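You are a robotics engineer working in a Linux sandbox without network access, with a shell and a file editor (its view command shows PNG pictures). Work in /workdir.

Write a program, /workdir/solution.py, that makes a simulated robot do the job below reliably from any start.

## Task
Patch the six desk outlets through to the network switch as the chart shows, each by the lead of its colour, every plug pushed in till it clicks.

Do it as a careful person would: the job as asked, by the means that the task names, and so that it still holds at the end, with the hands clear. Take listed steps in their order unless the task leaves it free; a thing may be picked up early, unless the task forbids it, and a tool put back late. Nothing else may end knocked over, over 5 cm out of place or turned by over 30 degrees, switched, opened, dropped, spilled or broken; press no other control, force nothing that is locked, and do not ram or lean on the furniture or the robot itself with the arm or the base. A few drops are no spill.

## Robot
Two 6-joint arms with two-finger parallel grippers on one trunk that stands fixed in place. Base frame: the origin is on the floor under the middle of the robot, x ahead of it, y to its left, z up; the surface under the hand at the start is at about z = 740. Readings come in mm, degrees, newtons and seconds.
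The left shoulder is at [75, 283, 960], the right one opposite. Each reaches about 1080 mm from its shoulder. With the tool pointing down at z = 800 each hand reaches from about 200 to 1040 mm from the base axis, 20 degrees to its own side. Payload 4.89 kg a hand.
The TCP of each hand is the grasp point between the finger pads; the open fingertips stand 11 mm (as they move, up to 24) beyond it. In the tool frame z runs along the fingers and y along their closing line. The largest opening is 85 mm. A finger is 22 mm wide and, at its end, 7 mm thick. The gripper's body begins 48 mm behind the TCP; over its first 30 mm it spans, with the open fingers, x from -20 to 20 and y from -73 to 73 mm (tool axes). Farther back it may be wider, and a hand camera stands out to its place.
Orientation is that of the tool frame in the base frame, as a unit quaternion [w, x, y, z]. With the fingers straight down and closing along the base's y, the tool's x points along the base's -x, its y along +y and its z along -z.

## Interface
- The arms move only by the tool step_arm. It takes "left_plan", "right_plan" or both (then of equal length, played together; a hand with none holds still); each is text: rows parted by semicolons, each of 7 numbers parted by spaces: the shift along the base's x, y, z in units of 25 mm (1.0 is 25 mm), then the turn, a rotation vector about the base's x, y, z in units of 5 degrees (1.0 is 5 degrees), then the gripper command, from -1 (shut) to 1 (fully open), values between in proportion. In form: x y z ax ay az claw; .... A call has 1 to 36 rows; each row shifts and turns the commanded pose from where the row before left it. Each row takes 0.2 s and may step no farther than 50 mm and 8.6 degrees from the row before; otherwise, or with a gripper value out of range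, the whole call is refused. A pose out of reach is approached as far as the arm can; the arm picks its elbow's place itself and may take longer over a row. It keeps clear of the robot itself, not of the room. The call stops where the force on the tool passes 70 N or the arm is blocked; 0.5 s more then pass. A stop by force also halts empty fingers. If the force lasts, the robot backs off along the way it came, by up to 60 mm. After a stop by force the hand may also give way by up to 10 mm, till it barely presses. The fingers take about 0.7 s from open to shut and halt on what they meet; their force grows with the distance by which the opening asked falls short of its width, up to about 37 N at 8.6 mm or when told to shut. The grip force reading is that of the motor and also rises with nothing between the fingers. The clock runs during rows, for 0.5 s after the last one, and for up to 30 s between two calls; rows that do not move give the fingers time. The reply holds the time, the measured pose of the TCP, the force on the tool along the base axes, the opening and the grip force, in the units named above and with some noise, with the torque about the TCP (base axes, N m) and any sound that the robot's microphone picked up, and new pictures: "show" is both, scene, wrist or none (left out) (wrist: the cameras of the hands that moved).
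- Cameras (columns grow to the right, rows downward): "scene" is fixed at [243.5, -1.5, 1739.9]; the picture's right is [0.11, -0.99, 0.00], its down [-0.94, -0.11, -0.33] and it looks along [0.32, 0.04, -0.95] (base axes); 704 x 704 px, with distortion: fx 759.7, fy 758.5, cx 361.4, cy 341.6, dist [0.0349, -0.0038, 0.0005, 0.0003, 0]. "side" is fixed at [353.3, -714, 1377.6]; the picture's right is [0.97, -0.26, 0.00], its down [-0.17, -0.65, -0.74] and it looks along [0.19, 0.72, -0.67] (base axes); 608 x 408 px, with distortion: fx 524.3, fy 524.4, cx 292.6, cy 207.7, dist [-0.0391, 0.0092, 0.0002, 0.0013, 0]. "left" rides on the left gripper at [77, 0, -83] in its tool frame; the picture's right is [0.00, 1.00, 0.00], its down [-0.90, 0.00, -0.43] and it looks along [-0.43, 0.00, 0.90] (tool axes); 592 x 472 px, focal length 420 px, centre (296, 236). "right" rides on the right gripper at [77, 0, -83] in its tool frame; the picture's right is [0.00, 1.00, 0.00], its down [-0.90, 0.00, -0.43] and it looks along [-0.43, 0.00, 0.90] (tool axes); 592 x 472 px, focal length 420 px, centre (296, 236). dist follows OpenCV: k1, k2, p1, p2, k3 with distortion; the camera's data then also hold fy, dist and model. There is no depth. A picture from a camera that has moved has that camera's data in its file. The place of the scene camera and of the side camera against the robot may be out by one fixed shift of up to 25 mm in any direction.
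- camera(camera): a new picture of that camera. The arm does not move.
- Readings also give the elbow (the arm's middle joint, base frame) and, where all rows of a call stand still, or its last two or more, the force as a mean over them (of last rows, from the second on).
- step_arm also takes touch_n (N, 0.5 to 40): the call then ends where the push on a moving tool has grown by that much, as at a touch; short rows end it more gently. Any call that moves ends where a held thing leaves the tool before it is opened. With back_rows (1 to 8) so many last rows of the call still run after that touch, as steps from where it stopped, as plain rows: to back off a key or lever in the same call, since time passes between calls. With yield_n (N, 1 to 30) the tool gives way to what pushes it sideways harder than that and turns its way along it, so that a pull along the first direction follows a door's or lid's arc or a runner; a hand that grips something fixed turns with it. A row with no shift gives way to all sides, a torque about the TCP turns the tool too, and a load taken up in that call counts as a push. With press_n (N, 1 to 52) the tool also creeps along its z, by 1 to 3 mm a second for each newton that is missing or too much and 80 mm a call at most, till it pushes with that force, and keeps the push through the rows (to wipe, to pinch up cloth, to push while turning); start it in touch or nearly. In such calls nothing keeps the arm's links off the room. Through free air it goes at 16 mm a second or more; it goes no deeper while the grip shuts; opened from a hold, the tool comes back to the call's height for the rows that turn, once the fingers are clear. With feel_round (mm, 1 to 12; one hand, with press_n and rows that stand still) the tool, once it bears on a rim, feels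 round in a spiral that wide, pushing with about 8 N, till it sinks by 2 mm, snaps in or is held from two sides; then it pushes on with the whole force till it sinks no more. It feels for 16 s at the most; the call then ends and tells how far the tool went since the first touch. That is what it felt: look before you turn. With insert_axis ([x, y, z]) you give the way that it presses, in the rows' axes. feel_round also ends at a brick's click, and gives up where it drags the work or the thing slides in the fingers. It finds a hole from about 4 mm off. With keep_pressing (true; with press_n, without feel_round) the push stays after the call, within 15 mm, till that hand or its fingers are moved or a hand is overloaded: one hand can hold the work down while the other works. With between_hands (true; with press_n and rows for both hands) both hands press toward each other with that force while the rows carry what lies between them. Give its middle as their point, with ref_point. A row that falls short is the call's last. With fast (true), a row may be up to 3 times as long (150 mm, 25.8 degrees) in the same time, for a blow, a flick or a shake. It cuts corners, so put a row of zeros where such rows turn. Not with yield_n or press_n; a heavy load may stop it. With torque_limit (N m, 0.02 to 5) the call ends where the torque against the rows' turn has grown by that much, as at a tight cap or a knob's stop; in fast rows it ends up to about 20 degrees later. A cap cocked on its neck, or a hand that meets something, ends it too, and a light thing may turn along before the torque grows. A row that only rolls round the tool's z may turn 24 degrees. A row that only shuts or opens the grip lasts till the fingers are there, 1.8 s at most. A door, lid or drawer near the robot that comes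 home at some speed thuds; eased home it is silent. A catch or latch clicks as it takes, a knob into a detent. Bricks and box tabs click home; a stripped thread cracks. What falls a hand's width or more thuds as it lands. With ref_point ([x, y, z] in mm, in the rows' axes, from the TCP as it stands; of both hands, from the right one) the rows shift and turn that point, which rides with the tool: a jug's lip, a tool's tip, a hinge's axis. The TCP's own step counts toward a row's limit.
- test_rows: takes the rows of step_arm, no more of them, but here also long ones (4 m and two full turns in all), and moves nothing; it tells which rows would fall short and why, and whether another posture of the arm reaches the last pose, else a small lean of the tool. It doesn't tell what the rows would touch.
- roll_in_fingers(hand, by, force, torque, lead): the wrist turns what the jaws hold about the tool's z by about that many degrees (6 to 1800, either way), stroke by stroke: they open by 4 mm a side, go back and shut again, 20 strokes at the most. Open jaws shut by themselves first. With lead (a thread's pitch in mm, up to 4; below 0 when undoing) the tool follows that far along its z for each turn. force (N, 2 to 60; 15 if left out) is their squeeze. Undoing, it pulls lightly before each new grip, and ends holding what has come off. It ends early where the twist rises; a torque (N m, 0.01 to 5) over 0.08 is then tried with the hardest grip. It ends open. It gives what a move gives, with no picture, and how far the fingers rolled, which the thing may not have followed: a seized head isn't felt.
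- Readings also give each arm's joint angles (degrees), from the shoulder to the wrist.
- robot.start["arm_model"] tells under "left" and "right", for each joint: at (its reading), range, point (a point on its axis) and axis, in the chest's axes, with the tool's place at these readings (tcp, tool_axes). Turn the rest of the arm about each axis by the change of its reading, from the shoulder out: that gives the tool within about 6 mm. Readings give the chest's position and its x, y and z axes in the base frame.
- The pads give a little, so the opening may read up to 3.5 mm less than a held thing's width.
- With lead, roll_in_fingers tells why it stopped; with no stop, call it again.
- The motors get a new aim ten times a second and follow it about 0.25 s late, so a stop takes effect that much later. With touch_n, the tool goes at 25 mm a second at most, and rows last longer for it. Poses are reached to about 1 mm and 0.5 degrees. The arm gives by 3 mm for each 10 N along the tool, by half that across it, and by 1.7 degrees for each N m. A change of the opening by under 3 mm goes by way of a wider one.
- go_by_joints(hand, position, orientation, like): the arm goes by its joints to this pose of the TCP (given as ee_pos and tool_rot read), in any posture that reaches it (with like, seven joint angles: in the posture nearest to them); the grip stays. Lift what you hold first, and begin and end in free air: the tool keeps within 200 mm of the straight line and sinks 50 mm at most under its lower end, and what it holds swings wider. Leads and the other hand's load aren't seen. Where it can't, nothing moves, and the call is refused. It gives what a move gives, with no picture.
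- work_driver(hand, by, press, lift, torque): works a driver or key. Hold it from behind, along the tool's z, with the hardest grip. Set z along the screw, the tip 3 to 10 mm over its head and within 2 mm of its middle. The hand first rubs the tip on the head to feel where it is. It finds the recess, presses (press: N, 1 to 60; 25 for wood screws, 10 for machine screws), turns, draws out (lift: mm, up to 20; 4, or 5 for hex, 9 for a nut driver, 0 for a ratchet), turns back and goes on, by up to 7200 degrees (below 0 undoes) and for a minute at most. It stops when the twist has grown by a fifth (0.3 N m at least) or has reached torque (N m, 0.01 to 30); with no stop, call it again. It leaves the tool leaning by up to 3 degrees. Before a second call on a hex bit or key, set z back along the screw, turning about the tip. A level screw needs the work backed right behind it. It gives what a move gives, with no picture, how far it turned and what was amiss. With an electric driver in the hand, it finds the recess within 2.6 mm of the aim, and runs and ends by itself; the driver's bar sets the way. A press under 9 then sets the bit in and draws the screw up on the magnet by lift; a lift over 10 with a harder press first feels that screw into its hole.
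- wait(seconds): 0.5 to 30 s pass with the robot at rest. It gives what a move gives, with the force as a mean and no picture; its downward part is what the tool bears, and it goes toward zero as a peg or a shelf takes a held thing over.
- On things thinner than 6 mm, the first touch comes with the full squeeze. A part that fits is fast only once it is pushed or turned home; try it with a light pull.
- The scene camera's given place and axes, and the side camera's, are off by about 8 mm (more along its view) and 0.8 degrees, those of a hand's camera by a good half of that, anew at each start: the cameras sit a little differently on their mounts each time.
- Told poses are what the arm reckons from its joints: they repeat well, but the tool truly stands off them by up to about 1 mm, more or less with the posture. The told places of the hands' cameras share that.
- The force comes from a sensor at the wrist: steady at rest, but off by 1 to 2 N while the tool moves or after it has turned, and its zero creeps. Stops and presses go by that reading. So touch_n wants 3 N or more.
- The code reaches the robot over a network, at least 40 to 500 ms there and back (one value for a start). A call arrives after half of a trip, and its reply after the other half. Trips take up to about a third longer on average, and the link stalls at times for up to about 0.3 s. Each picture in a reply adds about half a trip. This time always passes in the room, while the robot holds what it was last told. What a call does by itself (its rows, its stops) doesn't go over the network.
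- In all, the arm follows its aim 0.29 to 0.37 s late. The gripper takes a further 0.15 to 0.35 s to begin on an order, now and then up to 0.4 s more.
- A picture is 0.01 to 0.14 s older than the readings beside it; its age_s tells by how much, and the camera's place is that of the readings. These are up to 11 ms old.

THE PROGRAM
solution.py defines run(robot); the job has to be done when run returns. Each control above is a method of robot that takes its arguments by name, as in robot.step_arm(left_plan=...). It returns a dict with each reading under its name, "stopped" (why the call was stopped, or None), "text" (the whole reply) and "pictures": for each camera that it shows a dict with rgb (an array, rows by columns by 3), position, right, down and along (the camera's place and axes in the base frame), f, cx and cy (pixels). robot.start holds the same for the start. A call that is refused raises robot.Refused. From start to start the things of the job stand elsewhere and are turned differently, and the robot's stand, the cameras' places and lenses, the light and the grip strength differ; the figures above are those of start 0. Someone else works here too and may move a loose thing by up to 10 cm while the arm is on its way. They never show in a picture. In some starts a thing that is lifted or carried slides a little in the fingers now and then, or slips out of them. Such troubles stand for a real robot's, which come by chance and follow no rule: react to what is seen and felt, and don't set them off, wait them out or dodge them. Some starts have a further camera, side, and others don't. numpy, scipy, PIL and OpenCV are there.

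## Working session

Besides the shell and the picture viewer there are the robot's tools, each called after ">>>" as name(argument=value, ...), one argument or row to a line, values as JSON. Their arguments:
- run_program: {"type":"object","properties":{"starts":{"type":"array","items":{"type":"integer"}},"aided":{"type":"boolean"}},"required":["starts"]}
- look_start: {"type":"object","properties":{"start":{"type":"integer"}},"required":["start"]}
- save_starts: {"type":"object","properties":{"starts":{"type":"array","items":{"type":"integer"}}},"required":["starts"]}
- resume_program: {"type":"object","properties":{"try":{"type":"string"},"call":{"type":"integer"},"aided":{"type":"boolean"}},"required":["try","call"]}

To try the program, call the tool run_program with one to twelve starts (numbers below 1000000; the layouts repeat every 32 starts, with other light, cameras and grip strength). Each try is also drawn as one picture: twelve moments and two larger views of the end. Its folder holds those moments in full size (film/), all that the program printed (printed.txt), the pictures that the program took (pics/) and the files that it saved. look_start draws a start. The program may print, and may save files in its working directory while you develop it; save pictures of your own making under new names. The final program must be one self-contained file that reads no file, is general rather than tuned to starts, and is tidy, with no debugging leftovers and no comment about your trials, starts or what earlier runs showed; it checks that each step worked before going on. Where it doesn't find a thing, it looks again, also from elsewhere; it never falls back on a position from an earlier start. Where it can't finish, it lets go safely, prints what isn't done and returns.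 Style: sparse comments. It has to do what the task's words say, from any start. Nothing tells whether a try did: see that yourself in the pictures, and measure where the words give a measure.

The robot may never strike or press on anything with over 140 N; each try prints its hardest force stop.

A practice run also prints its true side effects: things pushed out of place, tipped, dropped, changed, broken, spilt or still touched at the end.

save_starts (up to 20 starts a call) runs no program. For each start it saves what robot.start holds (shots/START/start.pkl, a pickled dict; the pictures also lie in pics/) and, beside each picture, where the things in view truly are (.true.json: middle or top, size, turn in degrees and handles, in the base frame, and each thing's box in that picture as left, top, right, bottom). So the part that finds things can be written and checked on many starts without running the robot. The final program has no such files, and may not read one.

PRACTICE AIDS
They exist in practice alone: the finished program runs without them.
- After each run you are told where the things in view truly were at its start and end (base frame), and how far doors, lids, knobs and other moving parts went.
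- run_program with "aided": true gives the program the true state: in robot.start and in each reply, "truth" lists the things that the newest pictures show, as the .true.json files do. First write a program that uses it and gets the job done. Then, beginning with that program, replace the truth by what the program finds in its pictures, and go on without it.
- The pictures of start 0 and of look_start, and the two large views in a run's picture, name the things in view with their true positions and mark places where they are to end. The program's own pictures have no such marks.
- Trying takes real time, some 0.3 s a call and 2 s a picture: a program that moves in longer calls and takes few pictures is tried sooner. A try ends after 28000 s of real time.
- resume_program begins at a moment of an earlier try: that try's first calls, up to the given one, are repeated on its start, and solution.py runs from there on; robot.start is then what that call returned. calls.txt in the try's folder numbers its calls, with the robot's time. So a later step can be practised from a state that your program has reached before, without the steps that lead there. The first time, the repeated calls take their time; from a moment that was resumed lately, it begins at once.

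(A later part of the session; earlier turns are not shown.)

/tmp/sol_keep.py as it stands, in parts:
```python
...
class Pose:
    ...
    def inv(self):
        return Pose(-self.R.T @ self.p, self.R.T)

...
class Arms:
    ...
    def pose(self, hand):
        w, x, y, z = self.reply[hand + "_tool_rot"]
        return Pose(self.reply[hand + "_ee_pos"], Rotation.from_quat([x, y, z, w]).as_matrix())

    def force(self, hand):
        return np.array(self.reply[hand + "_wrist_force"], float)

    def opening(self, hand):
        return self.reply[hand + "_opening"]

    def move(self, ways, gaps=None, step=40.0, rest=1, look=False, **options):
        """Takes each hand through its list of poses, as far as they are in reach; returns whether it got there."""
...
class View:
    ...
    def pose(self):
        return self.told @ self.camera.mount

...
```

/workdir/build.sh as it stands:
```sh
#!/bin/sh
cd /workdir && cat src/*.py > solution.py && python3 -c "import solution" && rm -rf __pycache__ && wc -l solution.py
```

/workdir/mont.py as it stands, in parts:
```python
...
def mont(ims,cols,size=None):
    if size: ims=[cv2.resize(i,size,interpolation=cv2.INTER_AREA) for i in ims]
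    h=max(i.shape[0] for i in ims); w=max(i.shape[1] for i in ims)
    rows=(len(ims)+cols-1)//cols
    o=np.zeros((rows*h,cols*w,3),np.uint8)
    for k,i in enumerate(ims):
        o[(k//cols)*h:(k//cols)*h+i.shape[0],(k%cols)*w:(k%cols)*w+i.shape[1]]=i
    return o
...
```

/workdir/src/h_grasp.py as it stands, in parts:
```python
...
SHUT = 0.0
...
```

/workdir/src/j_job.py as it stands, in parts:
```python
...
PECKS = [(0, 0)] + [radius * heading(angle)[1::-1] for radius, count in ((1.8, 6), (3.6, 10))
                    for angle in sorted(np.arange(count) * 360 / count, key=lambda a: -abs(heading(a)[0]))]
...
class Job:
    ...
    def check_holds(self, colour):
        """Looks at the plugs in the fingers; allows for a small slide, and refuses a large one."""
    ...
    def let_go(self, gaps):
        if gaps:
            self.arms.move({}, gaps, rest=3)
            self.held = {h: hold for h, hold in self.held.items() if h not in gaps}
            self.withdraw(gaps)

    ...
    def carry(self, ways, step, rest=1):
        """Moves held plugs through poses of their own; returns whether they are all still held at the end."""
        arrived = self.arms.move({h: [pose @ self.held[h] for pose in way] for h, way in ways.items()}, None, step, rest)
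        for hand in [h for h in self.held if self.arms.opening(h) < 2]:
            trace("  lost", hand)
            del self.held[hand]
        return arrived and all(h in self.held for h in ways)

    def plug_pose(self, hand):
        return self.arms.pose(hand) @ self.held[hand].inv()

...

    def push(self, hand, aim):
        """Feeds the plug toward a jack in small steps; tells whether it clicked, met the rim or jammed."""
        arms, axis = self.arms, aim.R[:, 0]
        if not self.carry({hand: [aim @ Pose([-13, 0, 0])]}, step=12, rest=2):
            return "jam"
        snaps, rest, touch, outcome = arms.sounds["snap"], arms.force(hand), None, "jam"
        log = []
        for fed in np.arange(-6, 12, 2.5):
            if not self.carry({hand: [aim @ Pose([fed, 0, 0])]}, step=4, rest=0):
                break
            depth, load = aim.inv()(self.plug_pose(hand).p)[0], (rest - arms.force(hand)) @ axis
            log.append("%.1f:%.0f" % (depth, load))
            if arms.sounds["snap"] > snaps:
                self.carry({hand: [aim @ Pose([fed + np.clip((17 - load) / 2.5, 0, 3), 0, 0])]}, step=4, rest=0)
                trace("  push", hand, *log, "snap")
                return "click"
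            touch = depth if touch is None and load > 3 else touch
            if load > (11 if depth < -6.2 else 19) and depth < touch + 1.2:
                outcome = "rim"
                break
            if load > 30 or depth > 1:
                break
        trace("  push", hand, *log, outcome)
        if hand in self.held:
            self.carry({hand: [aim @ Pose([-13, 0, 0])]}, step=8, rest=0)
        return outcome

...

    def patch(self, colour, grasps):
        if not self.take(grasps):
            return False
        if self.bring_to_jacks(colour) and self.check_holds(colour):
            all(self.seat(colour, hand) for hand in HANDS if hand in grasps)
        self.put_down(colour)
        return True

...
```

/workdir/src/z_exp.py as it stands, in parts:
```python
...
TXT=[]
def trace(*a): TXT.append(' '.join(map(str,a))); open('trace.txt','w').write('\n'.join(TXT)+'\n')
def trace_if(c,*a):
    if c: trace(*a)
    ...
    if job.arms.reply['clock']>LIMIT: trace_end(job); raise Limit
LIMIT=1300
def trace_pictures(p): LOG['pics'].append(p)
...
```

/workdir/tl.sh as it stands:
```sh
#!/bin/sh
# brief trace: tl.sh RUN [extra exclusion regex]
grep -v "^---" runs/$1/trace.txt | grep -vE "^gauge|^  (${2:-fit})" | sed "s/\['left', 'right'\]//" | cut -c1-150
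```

```bash
cd /workdir && cat src/c_view.py src/d_fixtures.py src/e_chart.py src/f_leads.py
```

```text
# Middle and half width of each lead colour's hue, and its least saturation.
COLOURS = {"red": (-6, 17, 0.36), "orange": (21, 9.5, 0.54), "yellow": (50, 13, 0.48),
           "green": (130, 38, 0.27), "blue": (227, 13, 0.41), "purple": (272, 26, 0.24)}
LENS = Pose([77, 0, -83], Rotation.from_euler("ZX", [90, -25.3], degrees=True).as_matrix())


class Camera:
    """What is learnt of a hand's camera: how it truly sits against its told place, and its colour cast."""

    def __init__(self):
        self.mount, self.cast = Pose(), np.ones(3, np.float32)

    def balance(self, pictures):
        pixels = np.concatenate([cv2.blur(p["rgb"], (5, 5))[:300:3, ::3].reshape(-1, 3) for p in pictures]) + 0.5
        grey = pixels[(np.ptp(pixels, axis=1) < 0.35 * pixels.max(1))]
        mat = grey[grey.sum(1) <= np.percentile(grey.sum(1), 50)].mean(0)
        self.cast = (mat / mat.mean()).astype(np.float32)


class View:
    def __init__(self, picture, camera):
        self.camera = camera
        self.f = np.array([picture["f"], picture.get("fy", picture["f"])], float)
        self.centre = np.array([picture["cx"], picture["cy"]], float) - 0.5
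        self.rgb = np.ascontiguousarray(picture["rgb"]).astype(np.float32) / camera.cast
        axes = np.stack([picture["right"], picture["down"], picture["along"]], 1)
        self.told = Pose(picture["position"], Rotation.from_matrix(axes).as_matrix())

    @property
    def pose(self):
        return self.told @ self.camera.mount

    def project(self, points, pose=None):
        local = (pose or self.pose).inv()(points)
        return local[..., :2] / np.maximum(local[..., 2:], 1.0) * self.f + self.centre

    def ray(self, pixel):
        return self.pose.R @ unit([*(np.asarray(pixel) - self.centre) / self.f, 1.0])

    def sample(self, points, image=None):
        pixels = self.project(points).astype(np.float32)
        return cv2.remap(self.rgb if image is None else image, pixels, None, cv2.INTER_LINEAR)

    def shows(self, points):
        """Which points are in the picture and not behind the open fingers."""
        pixels = self.project(points)
        across, down = np.moveaxis((pixels - self.centre) / self.f, -1, 0)
        inside = ((pixels > 1) & (pixels < np.array(self.rgb.shape[1::-1]) - 2)).all(-1)
        return inside & ((down < 0.15) | (np.abs(across) < 0.27))


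class Sheet:
    """A pixel grid on the x-y plane of a pose: columns run along x, rows along y."""

    def __init__(self, plane, xs, ys, grain):
        self.plane, self.grain, self.corner = plane, grain, np.array([xs[0], ys[0]], float)
        u, v = np.meshgrid(np.arange(xs[0], xs[1] + grain / 2, grain), np.arange(ys[0], ys[1] + grain / 2, grain))
        self.points = plane(np.stack([u, v, 0 * u], -1))

    def point(self, pixels):
        flat = np.asarray(pixels, float) * self.grain + self.corner
        return self.plane(np.concatenate([flat, 0 * flat[..., :1]], -1))

    def pixel(self, points):
        return (self.plane.inv()(points)[..., :2] - self.corner) / self.grain

    def draw(self, views, hides=None):
        """The sheet as the nearest camera sees each of its points; black where none does."""
        image, nearest = np.zeros(self.points.shape, np.float32), np.full(self.points.shape[:2], np.inf)
        for view in views:
            away = np.where(view.shows(self.points), np.linalg.norm(self.points - view.pose.p, axis=-1), np.inf)
            if hides:
                away[hides(view.pose.p, self.points)] = np.inf
            image[away < nearest] = view.sample(self.points)[away < nearest]
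            nearest = np.minimum(nearest, away)
        return image


def level(origin, yaw=0.0):
    """A level plane as one reads it from the robot's side: x to the right, y toward the reader."""
    return frame(origin, heading(yaw - 90), -Z)


def viewpoint(target, distance, yaw=0.0, lean=(0, 0, 0)):
    """The tool pose that has the target in the middle of the hand camera's picture."""
    tool = tool_pose([0, 0, 0], yaw, lean)
    return tool.moved(target - (tool @ LENS)([0, 0, distance]))


def ramp(values, low, high):
    return np.clip((values - low) / (high - low), 0, 1)


def disc(diameter):
    return cv2.getStructuringElement(cv2.MORPH_ELLIPSE, (int(diameter) | 1,) * 2)


def hsv_of(rgb, blur=0.7):
    return cv2.cvtColor(cv2.GaussianBlur(rgb, (0, 0), blur), cv2.COLOR_RGB2HSV)


def tint(hsv, colour):
    """How surely each pixel has a lead's colour, from 0 to 1."""
    hue, spread, least = COLOURS[colour]
    return (ramp(np.abs(wrap(hsv[..., 0] - hue)), spread + 2, spread - 2) * ramp(hsv[..., 1], least - 0.1, least + 0.1)
            * ramp(hsv[..., 1] * hsv[..., 2], 6, 14)).astype(np.float32)


def blobs(mask):
    """The boxes (left, top, width, height) and areas of a mask's connected parts, and its labels."""
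    _, labels, stats, _ = cv2.connectedComponentsWithStats(mask.astype(np.uint8))
    return stats[1:, :4], stats[1:, 4], labels


TABLE = 740.0


class Fixture:
    """A box with a row of jacks. Its frame is in the middle of the jacks' faces, x away from the robot, z up."""

    def __init__(self, count, pitch, height, facing, boxes):
        self.count, self.pitch, self.height, self.facing = count, pitch, height, facing
        self.boxes = np.array(boxes, float)
        self.pose = None

    def place(self, origin, yaw):
        self.pose = frame(origin, heading(yaw))

    @property
    def yaw(self):
        return bearing(self.pose.R[:, 0])

    def jack(self, index, pose=None):
        return (pose or self.pose) @ Pose([0, ((self.count - 1) / 2 - index) * self.pitch, 0], self.facing)

    def distance(self, points):
        local = self.pose.inv()(points)[..., None, :]
        beyond = np.maximum(self.boxes[:, 0] - local, local - self.boxes[:, 1])
        return (np.linalg.norm(np.maximum(beyond, 0), axis=-1) + np.minimum(beyond.max(-1), 0)).min(-1)

    def hides(self, eye, points):
        """Which points lie behind the fixture's body."""
        eye, points = self.pose.inv()(eye), self.pose.inv()(points)
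        low, high = ((side - eye) / (points - eye + 1e-9) for side in self.boxes[-1])
        return np.minimum(low, high).max(-1) < np.minimum(np.maximum(low, high).min(-1), 1)


def new_switch():
    return Fixture(8, 26.0, TABLE + 46, np.eye(3), [[(0, -100, -8), (10, 100, 9)], [(9, -113, -46), (78, 113, 28)]])


def new_outlets():
    return Fixture(6, 35.2, TABLE + 40, frame([0, 0, 0], -Z, -X).R,
                   [[(-8, -99, -10), (7, 99, 0)], [(-28, -111, -40), (43, 111, -9)]])


def find_switch(switch, views):
    """Looks for the row of white port numbers on the switch's blue top."""
    sheet = Sheet(level([0, 0, switch.height + 25]), (-450, 300), (-1000, -550), 1.0)
    shares = np.linspace(0, 1, switch.count)[:, None]
    for view in views:
        image = sheet.draw([view])
        hsv, red = hsv_of(image), cv2.GaussianBlur(image[..., 0], (0, 0), 0.7)
        blue = (np.abs(wrap(hsv[..., 0] - 211)) < 14) & (hsv[..., 1] > 0.22)
        top = cv2.morphologyEx(blue.astype(np.uint8), cv2.MORPH_CLOSE, disc(21)) > 0
        ground, peak = cv2.morphologyEx(red, cv2.MORPH_OPEN, disc(11)), cv2.dilate(red * top, disc(15))
        boxes, _, _ = blobs(top & (red > 1.5 * ground) & (red > 0.4 * ground + 0.6 * peak))
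        boxes = boxes[(boxes[:, 3] > 12) & (boxes[:, 3] < 25) & (boxes[:, 2] > 4) & (boxes[:, 2] < 20)]
        marks = sheet.point(boxes[:, :2] + (boxes[:, 2:] - 1) / 2)
        for first, last in itertools.permutations(marks, 2):
            if first[1] > last[1] and abs(np.linalg.norm(last - first) / switch.pitch - switch.count + 1) < 0.5:
                if (cKDTree(marks).query(first + shares * (last - first))[0] < 4).sum() >= switch.count - 1:
                    yaw = bearing(first - last) - 90
                    switch.place((first + last) / 2 - 22 * heading(yaw) - 25 * Z, yaw)
                    return True
    return False


def find_outlets(outlets, views):
    """Looks for the white slab of the outlet strip with its dark openings."""
    sheet = Sheet(level([0, 0, outlets.height - 5]), (-200, 550), (-1000, -550), 2.0)
    hsv = hsv_of(sheet.draw(views), 0.5)
    pale = hsv[..., 2] * ramp(hsv[..., 1], 0.35, 0.2).astype(np.float32)
    v, u = np.mgrid[-60:61:2, -130:131:2]
    best = 0.55
    for yaw in range(-16, 17, 2):
        across, back = np.tensordot(turn(yaw * Z)[:2, :2], [u, v], 1)
        slab = (np.abs(across) < 110) & (back > -43) & (back < 28)
        holes = (np.abs(across % outlets.pitch - outlets.pitch / 2) < 6) & (np.abs(back) < 5)
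        scores = cv2.matchTemplate(pale, (slab & ~holes).astype(np.float32), cv2.TM_CCOEFF_NORMED)
        _, score, _, corner = cv2.minMaxLoc(scores)
        if score > best:
            best = score
            outlets.place(sheet.point(np.add(corner, [65, 30])) + 5 * Z, yaw)
    return best > 0.55


def spot_jack(view, jack, reach):
    """The pixel at the middle of a jack's opening, looked for within reach of where it should be."""
    def edges(image):
        return cv2.GaussianBlur(image, (0, 0), 1.5) - cv2.GaussianBlur(image, (0, 0), 7)

    face = jack @ frame([0, 0, 0], Y, X)
    sheet = Sheet(face, (-10 - reach[0], 10 + reach[0]), (-10 - reach[1], 10 + reach[1]), 0.2)
    if not view.shows(face([[-8, -7, 0], [8, -7, 0], [-8, 8, 0], [8, 8, 0]])).all():
        return None
    v, u = np.mgrid[-50:51, -50:51] * 0.2
    hole = np.maximum(ramp(np.abs(u), 6.1, 5.9) * ramp(np.abs(v), 4.1, 3.9),
                      ramp(np.abs(u), 2.6, 2.4) * ramp(np.abs(v - 3), 3.7, 3.5))
    model = edges(-hole.astype(np.float32))[19:-14, 12:-12]
    seen = edges(np.log(view.sample(sheet.points).mean(-1) + 20))[19:-14, 12:-12]
    scores = cv2.matchTemplate(seen, model, cv2.TM_CCOEFF_NORMED)
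    _, score, _, (column, row) = cv2.minMaxLoc(scores[1:-1, 1:-1])
    if score < 0.5:
        return None
    peak = scores[row:row + 3, column:column + 3]
    fine = [np.clip((a - c) / min(2 * (a - 2 * b + c), -1e-6), -1, 1) for a, b, c in (peak[1], peak[:, 1])]
    return view.project(sheet.point(np.add([column + 51, row + 51], fine)))


def gauge(fixture, camera, views):
    """Fits the fixture's place, and how the camera sits on the hand, to the jacks seen from several sides."""
    def split(x):
        return frame(x[:3], heading(x[3])), Pose(x[4:7], turn(x[7:]))

    def misses(x):
        pose, mount = split(x)
        lenses = {view: view.told @ mount for view in views}
        jacks = [fixture.jack(i, pose).p for i in range(fixture.count)]
        return np.array([view.project(jacks[i], lenses[view]) - pixel for view, i, pixel in marks])

    def residuals(x):
        return np.concatenate([misses(x).ravel(), [x[2] - fixture.height], x[4:7] / 5, x[7:] / 0.6])

    x = np.array([*fixture.pose.p, fixture.yaw, *camera.mount.p, *turn_of(camera.mount.R)])
    for reach in ((11, 16), (5, 7), (3, 3)):
        marks = [(v, i, spot_jack(v, fixture.jack(i), reach)) for v in views for i in range(fixture.count)]
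        marks = [mark for mark in marks if mark[2] is not None]
        if len(marks) < 10:
            return False
        for loss in ("soft_l1", "cauchy"):
            x = least_squares(residuals, x, loss=loss, f_scale=1.5).x
        fixture.pose, camera.mount = split(x)
    good = np.linalg.norm(misses(x), axis=1) < 3
    trace("gauge", x.round(1), good.sum())
    ends = {i for (_, i, _), fits in zip(marks, good) if fits}
    return good.sum() >= 10 and len({v for (v, _, _), fits in zip(marks, good) if fits}) >= 3 and (
        {0, fixture.count - 1} <= ends or len(ends) >= fixture.count - 2)


def ink_of(rgb, grain):
    """How much darker than the ground round it each grey pixel is."""
    grey = rgb.mean(-1)
    ground = cv2.morphologyEx(grey, cv2.MORPH_CLOSE, disc(9 / grain))
    chroma = np.ptp(cv2.GaussianBlur(rgb, (0, 0), 0.6 / grain), axis=-1) / (ground + 1)
    coloured = cv2.dilate(ramp(chroma, 0.25, 0.35), disc(2 / grain))
    return ((1 - grey / (ground + 1)) * (1 - coloured)).astype(np.float32)


def writing_in(ink, least_height):
    """The part of a strip that holds its tall marks, or None."""
    boxes, _, _ = blobs(ink > max(0.5 * np.percentile(ink, 99.5), 0.15))
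    boxes = boxes[(boxes[:, 3] > least_height) & (boxes[:, 3] < len(ink) - 1)]
    if not len(boxes):
        return None
    (left, top), (right, bottom) = boxes[:, :2].min(0), (boxes[:, :2] + boxes[:, 2:]).max(0)
    return ink[top:bottom, left:right]


def likeness(writing, strip, height):
    """How well some writing, brought to a height in pixels, matches what is printed in a strip."""
    best, strip = 0.0, cv2.GaussianBlur(strip, (0, 0), height / 25)
    for tall, wide in itertools.product((0.95, 1.0, 1.05), (0.92, 1.0, 1.08)):
        scale = tall * height / len(writing)
        model = np.pad(cv2.resize(writing, None, fx=scale * wide, fy=scale, interpolation=cv2.INTER_CUBIC), 4)
        if model.shape[1] <= strip.shape[1]:
            model = cv2.GaussianBlur(model, (0, 0), height / 25)
            best = max(best, cv2.matchTemplate(strip, model, cv2.TM_CCOEFF_NORMED).max())
    return best


def jack_numbers(fixture, view, offset, size, light):
    """The strips in which a fixture's jacks are numbered, and the height of the numbers in pixels."""
    strips = []
    for index in range(fixture.count):
        middle = fixture.jack(index).p + fixture.pose.R @ offset
        sheet = Sheet(level(middle, fixture.yaw), (-size[0], size[0]), (-size[1], size[1]), 0.3)
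        rgb = view.sample(sheet.points)
        strips.append(ink_of(np.repeat(300 - rgb[..., :1], 3, -1) if light else rgb, 0.3))
    heights = [len(w) for w in (writing_in(strip, 25) for strip in strips) if w is not None]
    return [np.pad(strip, 8) for strip in strips], np.median(heights or [1])


def chart_rows(view, middle, yaw):
    """For each colour's bar on the chart, the writing to its left and to its right."""
    sheet = Sheet(level(middle, yaw) @ Pose(R=turn([69, 0, 0])), (-330, 330), (-170, 150), 0.6)
    rgb = sheet.draw([view])
    hsv, ink, rows = hsv_of(rgb), ink_of(rgb, 0.6), {}
    for colour in COLOURS:
        boxes, areas, _ = blobs(cv2.morphologyEx((tint(hsv, colour) > 0.5).astype(np.uint8), cv2.MORPH_CLOSE, disc(5)))
        bars = [(area, *box) for box, area in zip(boxes, areas) if 4 < box[2] / box[3] < 12 and 170 < box[2] < 450]
        if bars:
            _, left, top, width, height = max(bars)
            band = ink[max(top - height // 4, 0):top + height + height // 4]
            sides = band[:, max(left - width * 11 // 20, 0):left], band[:, left + width:left + width * 27 // 20]
            rows[colour] = [writing_in(side, 0.6 * height) if side.size else None for side in sides]
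    return {colour: row for colour, row in rows.items() if all(w is not None for w in row)}


def match_numbers(writings, strips, height):
    """Gives each writing its own jack; None unless every other way of doing so fits clearly worse."""
    scores = np.array([[likeness(w, strip, height) for strip in strips] for w in writings])
    rows, jacks = linear_sum_assignment(-scores)
    for row, jack in zip(rows, jacks):
        others = scores.copy()
        others[row, jack] = -1
        if others[linear_sum_assignment(-others)].sum() > scores[rows, jacks].sum() - 0.02:
            return None
    return jacks if np.median(scores[rows, jacks]) > 0.7 else None


def thin_parts(tinted, grain):
    """The mask of a lead's colour, without specks and without things too broad to be a lead."""
    mask = (tinted > 0.5).astype(np.uint8)
    broad = cv2.morphologyEx((tinted > 0.25).astype(np.uint8), cv2.MORPH_OPEN, disc(23 / grain))
    mask[cv2.dilate(broad, disc(31 / grain)) > 0] = 0
    mask = cv2.morphologyEx(cv2.morphologyEx(mask, cv2.MORPH_CLOSE, disc(3 / grain)), cv2.MORPH_OPEN, disc(2.5 / grain))
    _, areas, labels = blobs(mask)
    return np.append(False, areas * grain ** 2 > 25)[labels].astype(np.uint8)


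def centre_line(mask, cover, grain):
    """The longest course along a mask, which may pass under what `cover` marks, as pixels 2 mm apart."""
    spots = np.argwhere(mask)[:, ::-1]
    cells = np.unique(spots * grain // 3, axis=0, return_inverse=True)[1].ravel()
    if len(spots) * grain ** 2 < 150 or cells.max() > 3000:
        return None
    spots = np.stack([np.bincount(cells, c) for c in spots.T], 1) / np.bincount(cells)[:, None]
    apart = np.linalg.norm(spots[:, None] - spots, axis=-1) * grain
    links = np.where(apart < 8, apart, 0)
    bare = cv2.dilate(cover | mask, disc(9 / grain)) == 0
    for a, b in zip(*minimum_spanning_tree(apart).nonzero()):
        if 8 <= apart[a, b] < 220:
            u, v = np.linspace(spots[a], spots[b], 30).round().astype(int).T
            links[a, b] = apart[a, b] * (bare[v, u].mean() < 0.25 + 8 / apart[a, b])
    links = sparse.csr_matrix(links)
    courses, groups = [], connected_components(links, directed=False)[1]
    for group in np.argsort(-np.bincount(groups))[:3]:
        reach = [(groups == group) * 1.0]
        for _ in range(3):
            reach.append(np.nan_to_num(dijkstra(links, False, np.argmax(reach[-1])), posinf=-1))
        courses.append((reach[-1].max(), reach[-1], reach[-2]))
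    length, forth, back = max(courses, key=lambda c: c[0])
    if length < 30:
        return None
    on = (forth >= 0) & (forth + back < length + 20)
    marks, spots = (forth - back + length)[on] / 2, spots[on]
    weights = np.exp(-0.5 * ((marks[:, None] - marks) / 3.0) ** 2)
    weights /= weights.sum(1, keepdims=True)
    marks, spots = weights @ marks, weights @ spots
    order = np.argsort(marks)
    return np.stack([np.interp(np.arange(marks.min(), marks.max(), 2.0), marks[order], c[order]) for c in spots.T], 1)


def plug_at_end(line, mask, sheet):
    """The rough pose of the plug at a course's last point, or None if the course ends without one."""
    spots = sheet.point(np.argwhere(mask)[:, ::-1])
    place = frame(line[-1], line[-4] - line[max(-16, -len(line))])
    for _ in range(3):
        local = place.inv()(spots)
        near = local[(np.abs(local[:, 1]) < 10) & (local[:, 0] > -36) & (local[:, 0] < 12)]
        if len(near) < 10:
            return None
        front = np.percentile(near[:, 0], 98)
        boot, neck = near[near[:, 0] > front - 11], near[near[:, 0] < front - 20]
        if len(neck):
            place = frame(place([front, boot[:, 1].mean(), 0]), place.R @ (boot.mean(0) - neck.mean(0)))
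    return place if len(boot) * sheet.grain ** 2 > 80 else None


class Lead:
    """A lead as it lies: its course from the left end to the right, and its plugs."""

    def __init__(self, colour, line, desk):
        sheet, mask = desk.sheet, desk.masks[colour]
        self.colour = colour
        self.line = sheet.point(line if sheet.point(line[0])[1] > sheet.point(line[-1])[1] else line[::-1])
        self.length = 2.0 * len(line)
        self.plugs = {"left": plug_at_end(self.line[::-1], mask, sheet), "right": plug_at_end(self.line, mask, sheet)}
        u, v = sheet.pixel(self.line).round().astype(int).T
        noses = [plug([a, 0, 0]) for plug in self.plugs.values() if plug for a in range(-6, 9, 2)]
        self.body = np.vstack([self.line, *noses])
        self.seen = np.append(desk.tints[colour][v, u], [0.7] * len(noses))

    def crossings_under(self, other):
        """At how many places the other lead lies on this one."""
        apart, nearest = cKDTree(other.body).query(self.body)
        places, count = ndimage.label(ndimage.binary_closing(apart < 3.5, np.ones(5)) | (apart < 3.5))
        return sum((self.seen - other.seen[nearest])[places == k + 1].min() < -0.4 for k in range(count))


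class Desk:
    """The leads on a patch of the desk, as some views show them."""

    def __init__(self, views, sheet, switch, outlets):
        self.sheet, self.rooms = sheet, {}
        hsv = hsv_of(sheet.draw(views, switch.hides))
        behind = outlets.pose.inv()(sheet.points)[..., 0] > 110
        self.tints = {c: tint(hsv, c) * ~behind for c in COLOURS}
        self.masks = {c: thin_parts(self.tints[c], sheet.grain) for c in COLOURS}
        unseen = (hsv[..., 2] < 1) | (outlets.distance(sheet.points) < 12)
        self.cover = (unseen | np.any(list(self.masks.values()), 0)).astype(np.uint8)

    def lead(self, colour):
        line = centre_line(self.masks[colour], self.cover, self.sheet.grain)
        return None if line is None else Lead(colour, line, self)

    def room(self, points, colour):
        """How far each point is from the leads of other colours."""
        if colour not in self.rooms:
            others = np.any([mask for c, mask in self.masks.items() if c != colour], 0)
            self.rooms[colour] = cv2.distanceTransform((~others).astype(np.uint8), cv2.DIST_L2, 3) * self.sheet.grain
        return ndimage.map_coordinates(self.rooms[colour], self.sheet.pixel(points).T[::-1], order=1, mode="nearest")
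```

```bash
cd /workdir && ls runs | tail -15; ./tl.sh 019_start39 "at|shut|fit|jack" | head -70
```

```text
017_start0
018_start15
018_start19
018_start25
019_start34
019_start35
019_start36
019_start39
019_start40
019_start41
019_start42
019_start43
019_start44
019_start46
020_start39
t=32 red  buried  
  relay left [631. 295. 745.] back 0.0 q 0 z 764.8 27.7 0
t=84 red    
  in hand [-0.3 -0.2  0.2 -1.  -0.4] 35
  in hand [-0.9  0.3  0.7 -6.2 -0.1] 32
  push left -7.2:6 -6.6:9 -5.2:12 -2.5:12 -0.9:14 snap
  seated red left [-0.6 -0.1  0.7] [-19.  -0.  -0.]
  push right -7.2:2 -7.1:8 -7.1:12 rim
  push right -6.9:3 -6.8:9 -6.8:12 rim
  push right -6.8:3 -5.8:5 -5.0:9 -4.0:10 -3.4:14 0.6:13 snap
  seated red right [ 0.8 -0.5  0.1] [-16.   2.  -0.]
t=161 yellow  buried  
  relay left [481. 245. 745.] back 0.0 q 0 z 764.8 27.7 0
t=210 yellow    
  in hand [-0.1 -0.3 -0.4 -1.7 -0.3] 48
  in hand [-1.1  0.5  0.6 -4.  -0.1] 23
  push left -7.4:4 -6.7:8 -5.0:13 -2.9:13 -1.0:15 snap
  seated yellow left [-1.   0.   0.6] [-17.   0.  -0.]
  push right -7.0:2 -5.7:5 -5.2:10 -3.9:12 -2.4:14 -0.1:15 1.6:17 jam
  in hand [-4.9  0.4  0.9 -2.8 -0. ] 38
t=291 yellow ['right']   
  in hand [-1.1  0.2  0.7 -4.3 -0.1] 19
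  push right -6.7:2 -5.3:4 -4.8:8 -3.8:11 -2.8:13 -0.3:14 1.2:16 jam
  in hand [-4.7  0.2  0.7 -4.1  0.2] 58
t=356 yellow ['right']   
  in hand [-1.2  0.3  0.8 -4.7 -0.1] 20
  push right -6.8:2 -5.6:4 -4.8:9 -3.8:11 -3.0:14 -0.6:14 1.8:16 jam
  in hand [-5.1  0.1  1.4 -2.7 -0. ] 58
t=419 yellow ['right']   
  in hand [-0.5  0.6  0.4 -3.8 -0.2] 20
  push right -6.7:2 -5.5:5 -5.1:8 -4.0:11 -2.7:14 0.1:15 1.7:16 jam
  in hand [-5.6  0.4  0.  -2.3 -0.1] 44
t=482 yellow ['right']   
  in hand [-0.8  0.8  0.5 -3.8 -0.2] 22
  push right -6.7:4 -5.7:6 -5.1:10 -3.9:12 -2.7:15 0.1:16 1.7:17 jam
  in hand [-5.5  0.5  0.9 -3.  -0.1] 45
t=542 yellow ['right']   
  in hand [-1.   0.6  0.5 -5.5 -0.3] 23
  push right -6.8:1 -5.6:4 -5.2:7 -4.0:10 -2.8:14 -1.7:16 2.2:13 jam
  in hand [-4.   0.6  0.9 -3.1 -0. ] 39
t=606 yellow ['right']   
  in hand [-0.6  0.5  0.7 -4.5 -0.1] 25
  push right -6.7:3 -5.9:5 -5.3:8 -4.0:11 -3.2:15 0.3:13 snap
  seated yellow right [ 0.4 -0.   0.9] [-18.  -1.  -2.]
t=653 green    
  relay right [ 658. -293.  745.] back 0.0 q 0 z 764.8 27.7 0
t=699 green    
  in hand [ 0.   0.  -0.1 -1.1 -0.5] 36
  in hand [-1.3  0.3 -0.  -5.2 -0.5] 22
  push left -7.2:6 -6.4:9 -5.0:14 -2.4:12 snap
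  seated green left [-1.2 -0.1  0.6] [-15.   0.  -1.]
  push right -6.7:2 -5.2:5 -4.7:7 -3.6:11 -3.0:13 -0.6:14 1.2:16 jam
  in hand [-4.3  0.3 -0.  -5.1 -0.8] 95
t=779 green ['right']   
  in hand [-0.4  0.5 -0.5 -5.9 -0.5] 19
  push right -7.3:3 -7.1:9 -5.0:8 -3.9:11 -3.1:14 0.0:12 snap
  seated green right [ 0.7 -0.4  1.3] [-16.  -2.  -2.]
t=827 blue  buried  
  relay right [ 589. -347.  745.] back 0.0 q 0 z 764.8 27.7 0
t=875 blue    
  in hand [ 0.8 -0.6 -0.8 -1.9 -0.6] 22
  in hand [-0.6  0.3 -0.3 -7.2 -0.6] 17
  push left -7.5:4 -6.4:8 -5.2:12 -2.1:12 snap
  seated blue left [-1.   0.1  1.2] [-16.  -0.  -0.]
  push right -7.1:2 -5.8:5 -5.0:10 -3.8:11 -2.9:14 -0.1:15 1.7:16 jam
  in hand [-5.   0.5  0.  -3.5 -0.7] 36
t=954 blue ['right']   
  in hand [-0.7  0.3 -0.6 -8.1 -0.6] 15
  push right -7.2:2 -5.8:4 -5.1:8 -3.9:11 -3.2:13 0.6:11 snap
  seated blue right [ 0.9 -0.5  1.3] [-16.  -3.  -1.]
```

```bash
cd /workdir && ./tl.sh 019_start46 "at|shut|in hand|push|seated|jack" | head -120
```

```text
t=31 red  buried  
  fit red [709.4 186.8 745.   89.8  -0.4  -1.3] [13, 94, 63, 99]
  fit red [ 642.3 -350.8  745.1  -98.2    2.3    1. ] [14, 103, 67, 99]
  relay right [ 642. -351.  745.] back 0.0 q 0 z 764.8 27.7 0
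t=81 red    
  fit red [440.3 262.4 745.1  89.7   1.1   1. ] [14, 96, 63, 92]
  fit red [ 454.8 -280.7  745.7  -81.7    0.7   -0.5] [12, 98, 66, 100]
t=158 yellow    
  fit yellow [465.1 180.5 744.7  96.8   0.1   1.8] [13, 100, 65, 98]
  fit yellow [ 520.7 -359.9  745.   -86.4    1.9    1.1] [14, 106, 69, 100]
t=223 green    
  fit green [ 610.4 -260.7  744.9  -82.9    2.6    0.9] [14, 98, 65, 90]
  relay right [ 610. -261.  745.] back 0.0 q 0 z 764.8 27.7 0
t=269 green    
  fit green [499.9 212.2 744.9  90.6   1.    1.8] [16, 94, 61, 91]
  fit green [ 491.6 -331.5  745.3  -90.5    0.9   -1. ] [15, 94, 69, 100]
t=334 blue  buried  
  fit blue [607.4 181.  744.6  95.4  -0.7  -1.4] [14, 97, 68, 104]
  fit blue [ 706.1 -346.6  745.7  -66.1    0.3    2.5] [14, 104, 72, 96]
  relay right [ 706. -347.  745.] back 0.0 q 0 z 764.8 27.7 0
t=384 blue    
  fit blue [500.4 211.  744.9  85.1   2.8  -2.2] [14, 95, 63, 98]
  fit blue [ 501.7 -325.6  745.8  -74.     5.2   -0.8] [20, 112, 75, 103]
  patch grasp right None False
  relay left [500. 211. 745.] back 0.0 q 0 z 764.8 27.7 0
t=434 blue    
  fit blue [465.3 222.1 745.   98.2   0.7   1.7] [14, 102, 67, 100]
  fit blue [ 424.3 -317.8  746.2  -95.6    6.3   -1.2] [14, 98, 71, 103]
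t=499 orange    
  fit orange [461.5 113.1 744.8  84.4  -2.1   3.6] [62, 46, 12, 42]
  fit orange [ 667.  -267.2  745.5   -3.7   -1.3    3.8] [59, 46, 10, 43]
  relay left [462. 113. 745.] back 0.0 q 2 z 767.1 27.7 -30
  passed 3.6 [-0.9  0.2 -0.8]
t=570 orange    
  fit orange [500.4 238.5 746.7  90.8   1.2  -0.9] [120, 22, 57, 11]
  fit orange [ 520.8 -288.3  745.6 -111.8    2.5   -0. ] [134, 12, 64, 24]
  relay left [500. 239. 747.] back 0.0 q 3 z 768.5 25.0 -30
  passed 3.6 [ 1.6 -0.5 -0.1]
t=640 orange    
  fit orange [507.6 235.1 744.9  83.9  -1.5  -2.4] [60, 45, 11, 49]
  fit orange [ 520.5 -307.1  745.3  -89.     2.6    2.6] [61, 46, 9, 42]
  relay left [507. 235. 745.] back 0.0 q 2 z 767.1 27.7 -30
  passed 3.6 [ 0.5 -0.6 -0.3]
t=710 orange    
  fit orange [492.4 236.9 745.   93.3  -1.2   2.2] [61, 48, 12, 45]
  fit orange [ 504.  -286.8  745.3 -115.8    0.1    1.9] [62, 53, 12, 56]
  relay left [492. 237. 745.] back 0.0 q 2 z 767.1 27.7 -30
  passed 3.6 [ 0.7 -0.2 -0.5]
t=781 orange    
  fit orange [496.2 212.4 745.4  90.2  -1.9   3.4] [61, 46, 10, 41]
  fit orange [ 511.9 -315.1  745.1 -111.9   -0.8    1.6] [62, 54, 13, 56]
  relay left [496. 212. 745.] back 0.0 q 2 z 767.1 27.7 -30
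  passed 3.6 [ 1.3 -0.2 -0.7]
t=852 orange    
  fit orange [501.9 236.6 746.5  89.9   1.1  -0.8] [122, 22, 57, 11]
  fit orange [ 515.3 -296.1  746.1 -107.5    1.9    0.2] [138, 13, 71, 29]
  relay left [502. 237. 747.] back 0.0 q 3 z 768.5 25.0 -30
  passed 3.6 [ 1.5 -0.6 -0.1]
t=921 orange    
  fit orange [492.4 235.6 744.9  99.5   0.4   1.5] [15, 104, 69, 102]
  fit orange [ 522.5 -304.8  745.5  -98.1    3.1    1.3] [13, 109, 73, 106]
t=985 purple    
  fit purple [590.4 301.  744.9  86.2   0.4  -1.2] [16, 86, 58, 90]
  fit purple [ 499.1 -224.7  745.3 -118.2    0.1   -1. ] [13, 82, 62, 89]
END t=1060 {'snap': 12, 'pop': 0} {}
```

```bash
cd /workdir && python3 - <<'EOF'
import re
s=open('src/j_job.py').read()
a=s.index('    def push(self, hand, aim):')
b=s.index('    def patch(self, colour, grasps):')
new='''    def relax(self, hand):
        self.arms.move({hand: Pose(self.arms.pose(hand).p, self.arms.aim[hand].R)}, rest=0)

    def feed(self, hand, aim, first, deepest):
        """Feeds the plug into a jack in small steps; tells whether it clicked, met the rim, slid in the fingers or jammed."""
        arms = self.arms
        snaps, rest, touch = arms.sounds["snap"], arms.force(hand), None
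        trace("  push", hand)
        for fed in np.arange(first, deepest + 11, 2.5):
            if not self.carry({hand: [aim @ Pose([fed, 0, 0])]}, step=4, rest=0):
                break
            depth, load = aim.inv()(self.plug_pose(hand).p)[0], (rest - arms.force(hand)) @ aim.R[:, 0]
            trace_more("%.1f:%.0f" % (depth, load))
            if arms.sounds["snap"] > snaps:
                self.carry({hand: [aim @ Pose([fed + np.clip((17 - load) / 2.5, 0, 3), 0, 0])]}, step=4, rest=0)
                return "click"
            touch = depth if touch is None and load > 3 else touch
            if load > (11 if depth < -6.2 else 19) and depth < min(touch + 1.2, deepest - 6):
                return "rim"
            if trace_force(hand, load, depth, first): return "slid"
            if load > 30 or depth > deepest:
                return "slid" if 8 < load < 25 else "jam"
        return "jam"

    def push(self, hand, aim):
        """Pushes a plug in; where the fingers slide on it, they take the cable and push it on by its back."""
        if not self.carry({hand: [aim @ Pose([-13, 0, 0])]}, step=12, rest=2):
            return "jam"
        outcome = self.feed(hand, aim, -6, 1)
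        trace_more(outcome)
        if outcome == "slid":
            self.relax(hand)
            self.arms.move({}, {hand: 17.5}, rest=3)
            self.held[hand] = Pose([-14, 0, 0]) @ self.held[hand]
            self.carry({hand: [aim @ Pose([-5, 0, 0])]}, step=8, rest=2)
            trace_look(self, hand)
            self.arms.move({}, {hand: SHUT}, rest=3)
            trace_look(self, hand)
            outcome = "pushed home" if self.feed(hand, aim, -2.5, 10) == "click" else "stuck"
            trace_more(outcome, self.arms.opening(hand))
            trace_look(self, hand)
        if outcome in ("rim", "jam", "stuck") and hand in self.held:
            self.carry({hand: [aim @ Pose([-13, 0, 0])]}, step=8, rest=0)
        return outcome

    def seat(self, colour, hand):
        """Tries the plug at the jack's measured place and then round it; returns whether it clicked in."""
        jack, jams = self.jack(colour, hand), 0
        for peck in PECKS:
            outcome = self.push(hand, jack @ Pose(self.offset[hand] + [0, *peck]))
            if outcome == "click" and hand in self.held:
                found = jack.inv()(self.plug_pose(hand).p)
                self.offset[hand][1:] += np.clip(found - self.offset[hand], -1.5, 1.5)[1:] / 2
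                trace("  seated", colour, hand, found.round(1), (jack.R.T @ self.arms.force(hand)).round())
            if outcome in ("click", "pushed home"):
                self.loose[colour].remove(hand)
                self.relax(hand)
                self.let_go({hand: 21.0})
                return True
            jams += outcome == "jam"
            if hand not in self.held or outcome == "stuck" or jams > 2 or (outcome == "jam" and not self.check_holds(colour)):
                break
        return False

'''
open('src/j_job.py','w').write(s[:a]+new+s[b:])
z=open('src/z_exp.py').read()
z=z.replace('def trace_if(', '''def trace_more(*a): TXT[-1]+=' '+' '.join(map(str,a)); open('trace.txt','w').write('\\n'.join(TXT)+'\\n')
FORCE_SLID=True
def trace_force(hand,load,depth,first): return FORCE_SLID and first<-5 and load>8 and depth>-5.6
def trace_look(job,h):
    if FORCE_SLID: job.arms.move({h:job.arms.aim[h]},rest=1,look=True)
def trace_if(''')
open('src/z_exp.py','w').write(z)
EOF
sed -i 's/^LIMIT=1300/LIMIT=330/' src/z_exp.py; ./build.sh
```

```text
1297 solution.py
```

>>> run_program(
  starts=[39,34],
)

```text
start 39: the program ran to its end; ended at 352 s after 189 calls; force stops 0; side effects: none; picture: runs/021_start39/film.png
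truly, at the start (base frame, mm): patch lead middle [610.0, 25.0, 744.0]; patch plug middle [631.0, 289.0, 745.0], turned 175.0 degrees; patch plug middle [554.0, -230.0, 746.0], turned -25.0 degrees; patch lead middle [423.0, -20.0, 743.0]; patch plug middle [480.0, 239.0, 745.0], turned 175.0 degrees; patch plug middle [373.0, -280.0, 745.0], turned -12.0 degrees; patch lead middle [670.0, -21.0, 743.0]; patch plug middle [683.0, 243.0, 745.0], turned 177.0 degrees; patch plug middle [658.0, -286.0, 745.0], turned -3.0 degrees; patch lead middle [592.0, -75.0, 743.0]; patch plug middle [596.0, 189.0, 745.0], turned 179.0 degrees; patch plug middle [589.0, -340.0, 745.0], turned -3.0 degrees; patch lead middle [619.0, -30.0, 745.0]; patch plug middle [559.0, 223.0, 746.0], turned -154.0 degrees; patch plug middle [626.0, -293.0, 745.0], turned -1.0 degrees; patch lead middle [443.0, -80.0, 744.0]
truly, at the end (base frame, mm): patch lead middle [632.0, 31.0, 798.0]; patch plug middle [733.0, -97.0, 787.0], turned -89.0 degrees; patch plug middle [697.0, 164.0, 786.0], turned 90.0 degrees; patch lead middle [658.0, 41.0, 803.0]; patch plug middle [733.0, -133.0, 787.0], turned -90.0 degrees; patch plug middle [697.0, 216.0, 787.0], turned 91.0 degrees; patch lead middle [455.0, -11.0, 745.0]; patch plug middle [515.0, -267.0, 749.0], turned 27.0 degrees; patch plug middle [436.0, 252.0, 746.0], turned -180.0 degrees; patch lead middle [592.0, -75.0, 743.0]; patch plug middle [596.0, 189.0, 745.0], turned 179.0 degrees; patch plug middle [589.0, -340.0, 745.0], turned -3.0 degrees; patch lead middle [543.0, -29.0, 744.0]; patch plug middle [553.0, 230.0, 745.0], turned 180.0 degrees; patch plug middle [613.0, -268.0, 746.0], turned 38.0 degrees; patch lead middle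 [462.0, -72.0, 743.0]
END t=351 {'snap': 4, 'pop': 0} {'orange': {'right', 'left'}, 'green': {'right', 'left'}, 'blue': {'right', 'left'}, 'purple': {'right', 'left'}}

start 34: the program ran to its end; ended at 375 s after 233 calls; force stops 0; side effects: none; picture: runs/021_start34/film.png
truly, at the start (base frame, mm): patch lead middle [645.0, 30.0, 744.0]; patch plug middle [605.0, 291.0, 745.0], turned -162.0 degrees; patch plug middle [687.0, -231.0, 746.0], turned 16.0 degrees; patch lead middle [446.0, -99.0, 744.0]; patch plug middle [425.0, 166.0, 745.0], turned -175.0 degrees; patch plug middle [468.0, -362.0, 746.0], turned 6.0 degrees; patch lead middle [662.0, -92.0, 743.0]; patch plug middle [658.0, 173.0, 745.0], turned -179.0 degrees; patch plug middle [667.0, -357.0, 745.0], turned 1.0 degrees; patch lead middle [565.0, -6.0, 743.0]; patch plug middle [572.0, 259.0, 745.0], turned 179.0 degrees; patch plug middle [559.0, -271.0, 745.0], turned -1.0 degrees; patch lead middle [603.0, -84.0, 745.0]; patch plug middle [688.0, 165.0, 746.0], turned 153.0 degrees; patch plug middle [563.0, -343.0, 745.0], turned -5.0 degrees; patch lead middle [487.0, -64.0, 743.0]
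truly, at the end (base frame, mm): patch lead middle [636.0, 40.0, 791.0]; patch plug middle [733.0, -97.0, 787.0], turned -89.0 degrees; patch plug middle [697.0, 164.0, 787.0], turned 91.0 degrees; patch lead middle [651.0, 50.0, 801.0]; patch plug middle [697.0, 216.0, 787.0], turned 91.0 degrees; patch plug middle [733.0, -132.0, 787.0], turned -90.0 degrees; patch lead middle [632.0, -42.0, 792.0]; patch plug middle [734.0, -168.0, 787.0], turned -88.0 degrees; patch plug middle [697.0, 86.0, 787.0], turned 91.0 degrees; patch lead middle [565.0, -6.0, 743.0]; patch plug middle [572.0, 259.0, 745.0], turned 178.0 degrees; patch plug middle [559.0, -271.0, 745.0], turned -1.0 degrees; patch lead middle [588.0, -82.0, 743.0]; patch plug middle [682.0, 155.0, 745.0], turned 137.0 degrees; patch plug middle [564.0, -341.0, 745.0], turned -6.0 degrees; patch lead middle [487.0, -64.0, 743.0]
END t=374 {'snap': 6, 'pop': 0} {'orange': {'right', 'left'}, 'blue': {'right', 'left'}, 'purple': {'right', 'left'}}
```

```bash
cd /workdir && ./tl.sh 021_start39 "at|shut|fit|jack"; ./tl.sh 021_start34 "at|shut|fit|jack"; ls runs/021_start39/pics | tail -40 | tr '\n' ' '; cat mont.py
```

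```text
t=31 red  buried  
  relay left [632. 295. 745.] back 0.0 q 0 z 764.8 27.7 0
t=83 red    
  in hand [-0.5  0.1  0.6 -3.  -0.2] 25
  in hand [-0.2 -0.2  0.4 -1.4 -0.1] 36
  push left -7.4:7 -6.6:10 -5.0:14 slid
  push left -5.3:6 -5.1:12 -4.6:18 -1.4:20 pushed home 11.2
  push right -6.5:2 -5.6:4 -5.2:7 -4.2:10 slid
  push right -4.9:3 -4.3:8 -4.1:12 -3.2:14 0.3:12 pushed home 5.2
t=173 yellow  buried  
  relay left [481. 245. 745.] back 0.0 q 0 z 764.8 27.7 0
t=223 yellow    
  in hand [-0.7  0.3  0.5 -4.3 -0.1] 22
  in hand [ 0.3  0.1 -0.2 -1.9 -0.3] 54
  push left -7.4:3 -6.4:9 -5.4:13 slid
  push left -5.4:7 -5.2:13 -2.3:13 pushed home 11.2
  push right -7.0:1 -5.6:4 -5.0:7 -3.8:11 slid
  push right -5.3:4 -5.1:8 -4.0:12 -3.2:15 0.1:13 pushed home 5.2
t=313 green    
  relay right [ 658. -293.  745.] back 0.0 q 0 z 764.8 27.7 0
END t=351 {'snap': 4, 'pop': 0} {'orange': {'right', 'left'}, 'green': {'right', 'left'}, 'blue': {'right', 'left'}, 'purple': {'right', 'left'}}
t=29 red  buried  
  relay left [603. 298. 745.] back 0.0 q 0 z 764.8 27.7 0
t=77 red    
  in hand [-0.1  0.   0.5 -2.3 -0.5] 38
  in hand [-1.1 -0.3  0.8  2.4  0.1] 21
  push left -7.0:3 -6.1:8 -4.7:13 slid
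  push left -5.0:6 -5.1:11 -2.0:12 pushed home 11.5
  push right -7.0:2 -6.0:5 -5.4:10 slid
  push right -5.3:4 -5.0:9 -3.7:11 -2.9:14 0.4:12 pushed home 4.9
t=158 yellow    
  in hand [ 0.8 -0.1  0.3 -4.2 -0.4] 17
  in hand [-1.   0.1  0.8  2.4  0.2] 42
  push left -7.4:5 -6.3:10 -5.4:14 slid
  push left -5.0:10 -4.6:16 -1.3:13 pushed home 11.5
  push right -7.6:3 -6.6:6 -6.0:10 -5.1:13 slid
  push right -5.1:3 -4.6:8 -4.1:12 -3.2:16 -0.2:14 pushed home 4.9
t=241 green  buried  
  relay right [ 666. -364.  745.] back 0.0 q 0 z 764.8 27.7 0
t=286 green    
  in hand [-0.4  0.  -0.2 -4.4 -0.7] 46
  in hand [-0.2  0.1 -0.2 -2.  -0.2] 28
  push left -7.0:3 -6.0:8 -4.7:12 slid
  push left -4.9:6 -4.6:14 -2.1:12 pushed home 11.2
  push right -8.0:3 -7.8:9 -7.7:13 rim
  push right -7.8:3 -7.8:8 -7.7:12 rim
  push right -7.4:2 -6.4:5 -5.9:8 -4.8:12 slid
  push right -4.7:3 -4.2:6 -3.8:10 -3.2:14 0.7:13 pushed home 4.9
END t=374 {'snap': 6, 'pop': 0} {'orange': {'right', 'left'}, 'blue': {'right', 'left'}, 'purple': {'right', 'left'}}
141_right.json 141_right.png 143_left.json 143_left.png 143_right.json 143_right.png 146_left.json 146_left.png 146_right.json 146_right.png 155_left.json 155_left.png 155_right.json 155_right.png 164_left.json 164_left.png 166_left.json 166_left.png 172_left.json 172_left.png 186_right.json 186_right.png 188_right.json 188_right.png 195_right.json 195_right.png 202_left.json 202_left.png 202_right.json 202_right.png 204_left.json 204_left.png 204_right.json 204_right.png 206_left.json 206_left.png 206_right.json 206_right.png 208_right.json 208_right.png import pickle,sys,cv2,numpy as np
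def mont(ims,cols,size=None):
    if size: ims=[cv2.resize(i,size,interpolation=cv2.INTER_AREA) for i in ims]
    h=max(i.shape[0] for i in ims); w=max(i.shape[1] for i in ims)
    rows=(len(ims)+cols-1)//cols
    o=np.zeros((rows*h,cols*w,3),np.uint8)
    for k,i in enumerate(ims):
        o[(k//cols)*h:(k//cols)*h+i.shape[0],(k%cols)*w:(k%cols)*w+i.shape[1]]=i
    return o
def crop(im,x0,y0,x1,y1,s,gain=1.0,grid=20):
    c=np.clip(im[y0:y1,x0:x1,::-1]*float(gain),0,255).astype(np.uint8)
    c=cv2.resize(c,None,fx=s,fy=s,interpolation=cv2.INTER_CUBIC)
    if grid:
        for x in range((x0//grid+1)*grid,x1,grid):
            X=int((x-x0+.5)*s); cv2.line(c,(X,0),(X,8),(0,255,255),1); cv2.putText(c,str(x),(X-12,20),0,.4,(0,255,255),1)
        for y in range((y0//grid+1)*grid,y1,grid):
            Y=int((y-y0+.5)*s); cv2.line(c,(0,Y),(8,Y),(0,255,255),1); cv2.putText(c,str(y),(10,Y+4),0,.4,(0,255,255),1)
    return c
```

```bash
cd /workdir && python3 - <<'EOF'
import cv2,numpy as np
from mont import mont
fs=['164_left','166_left','172_left','186_right','188_right','195_right']
ims=[np.clip(cv2.imread('runs/021_start39/pics/%s.png'%f)[170:472,130:462]*1.4,0,255).astype(np.uint8) for f in fs]
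cv2.imwrite('tmp/a.png',mont(ims,3))
EOF
grep -n "shut" runs/021_start39/trace.txt | head
```

```text
9:  shut [(13.6, 22.2)]
15:  shut [(13.6, 22.2), (13.6, 21.7)]
28:  shut [(13.6, 21.7)]
34:  shut [(13.6, 21.4), (13.6, 21.7)]
46:  shut [(13.6, 21.6)]
```

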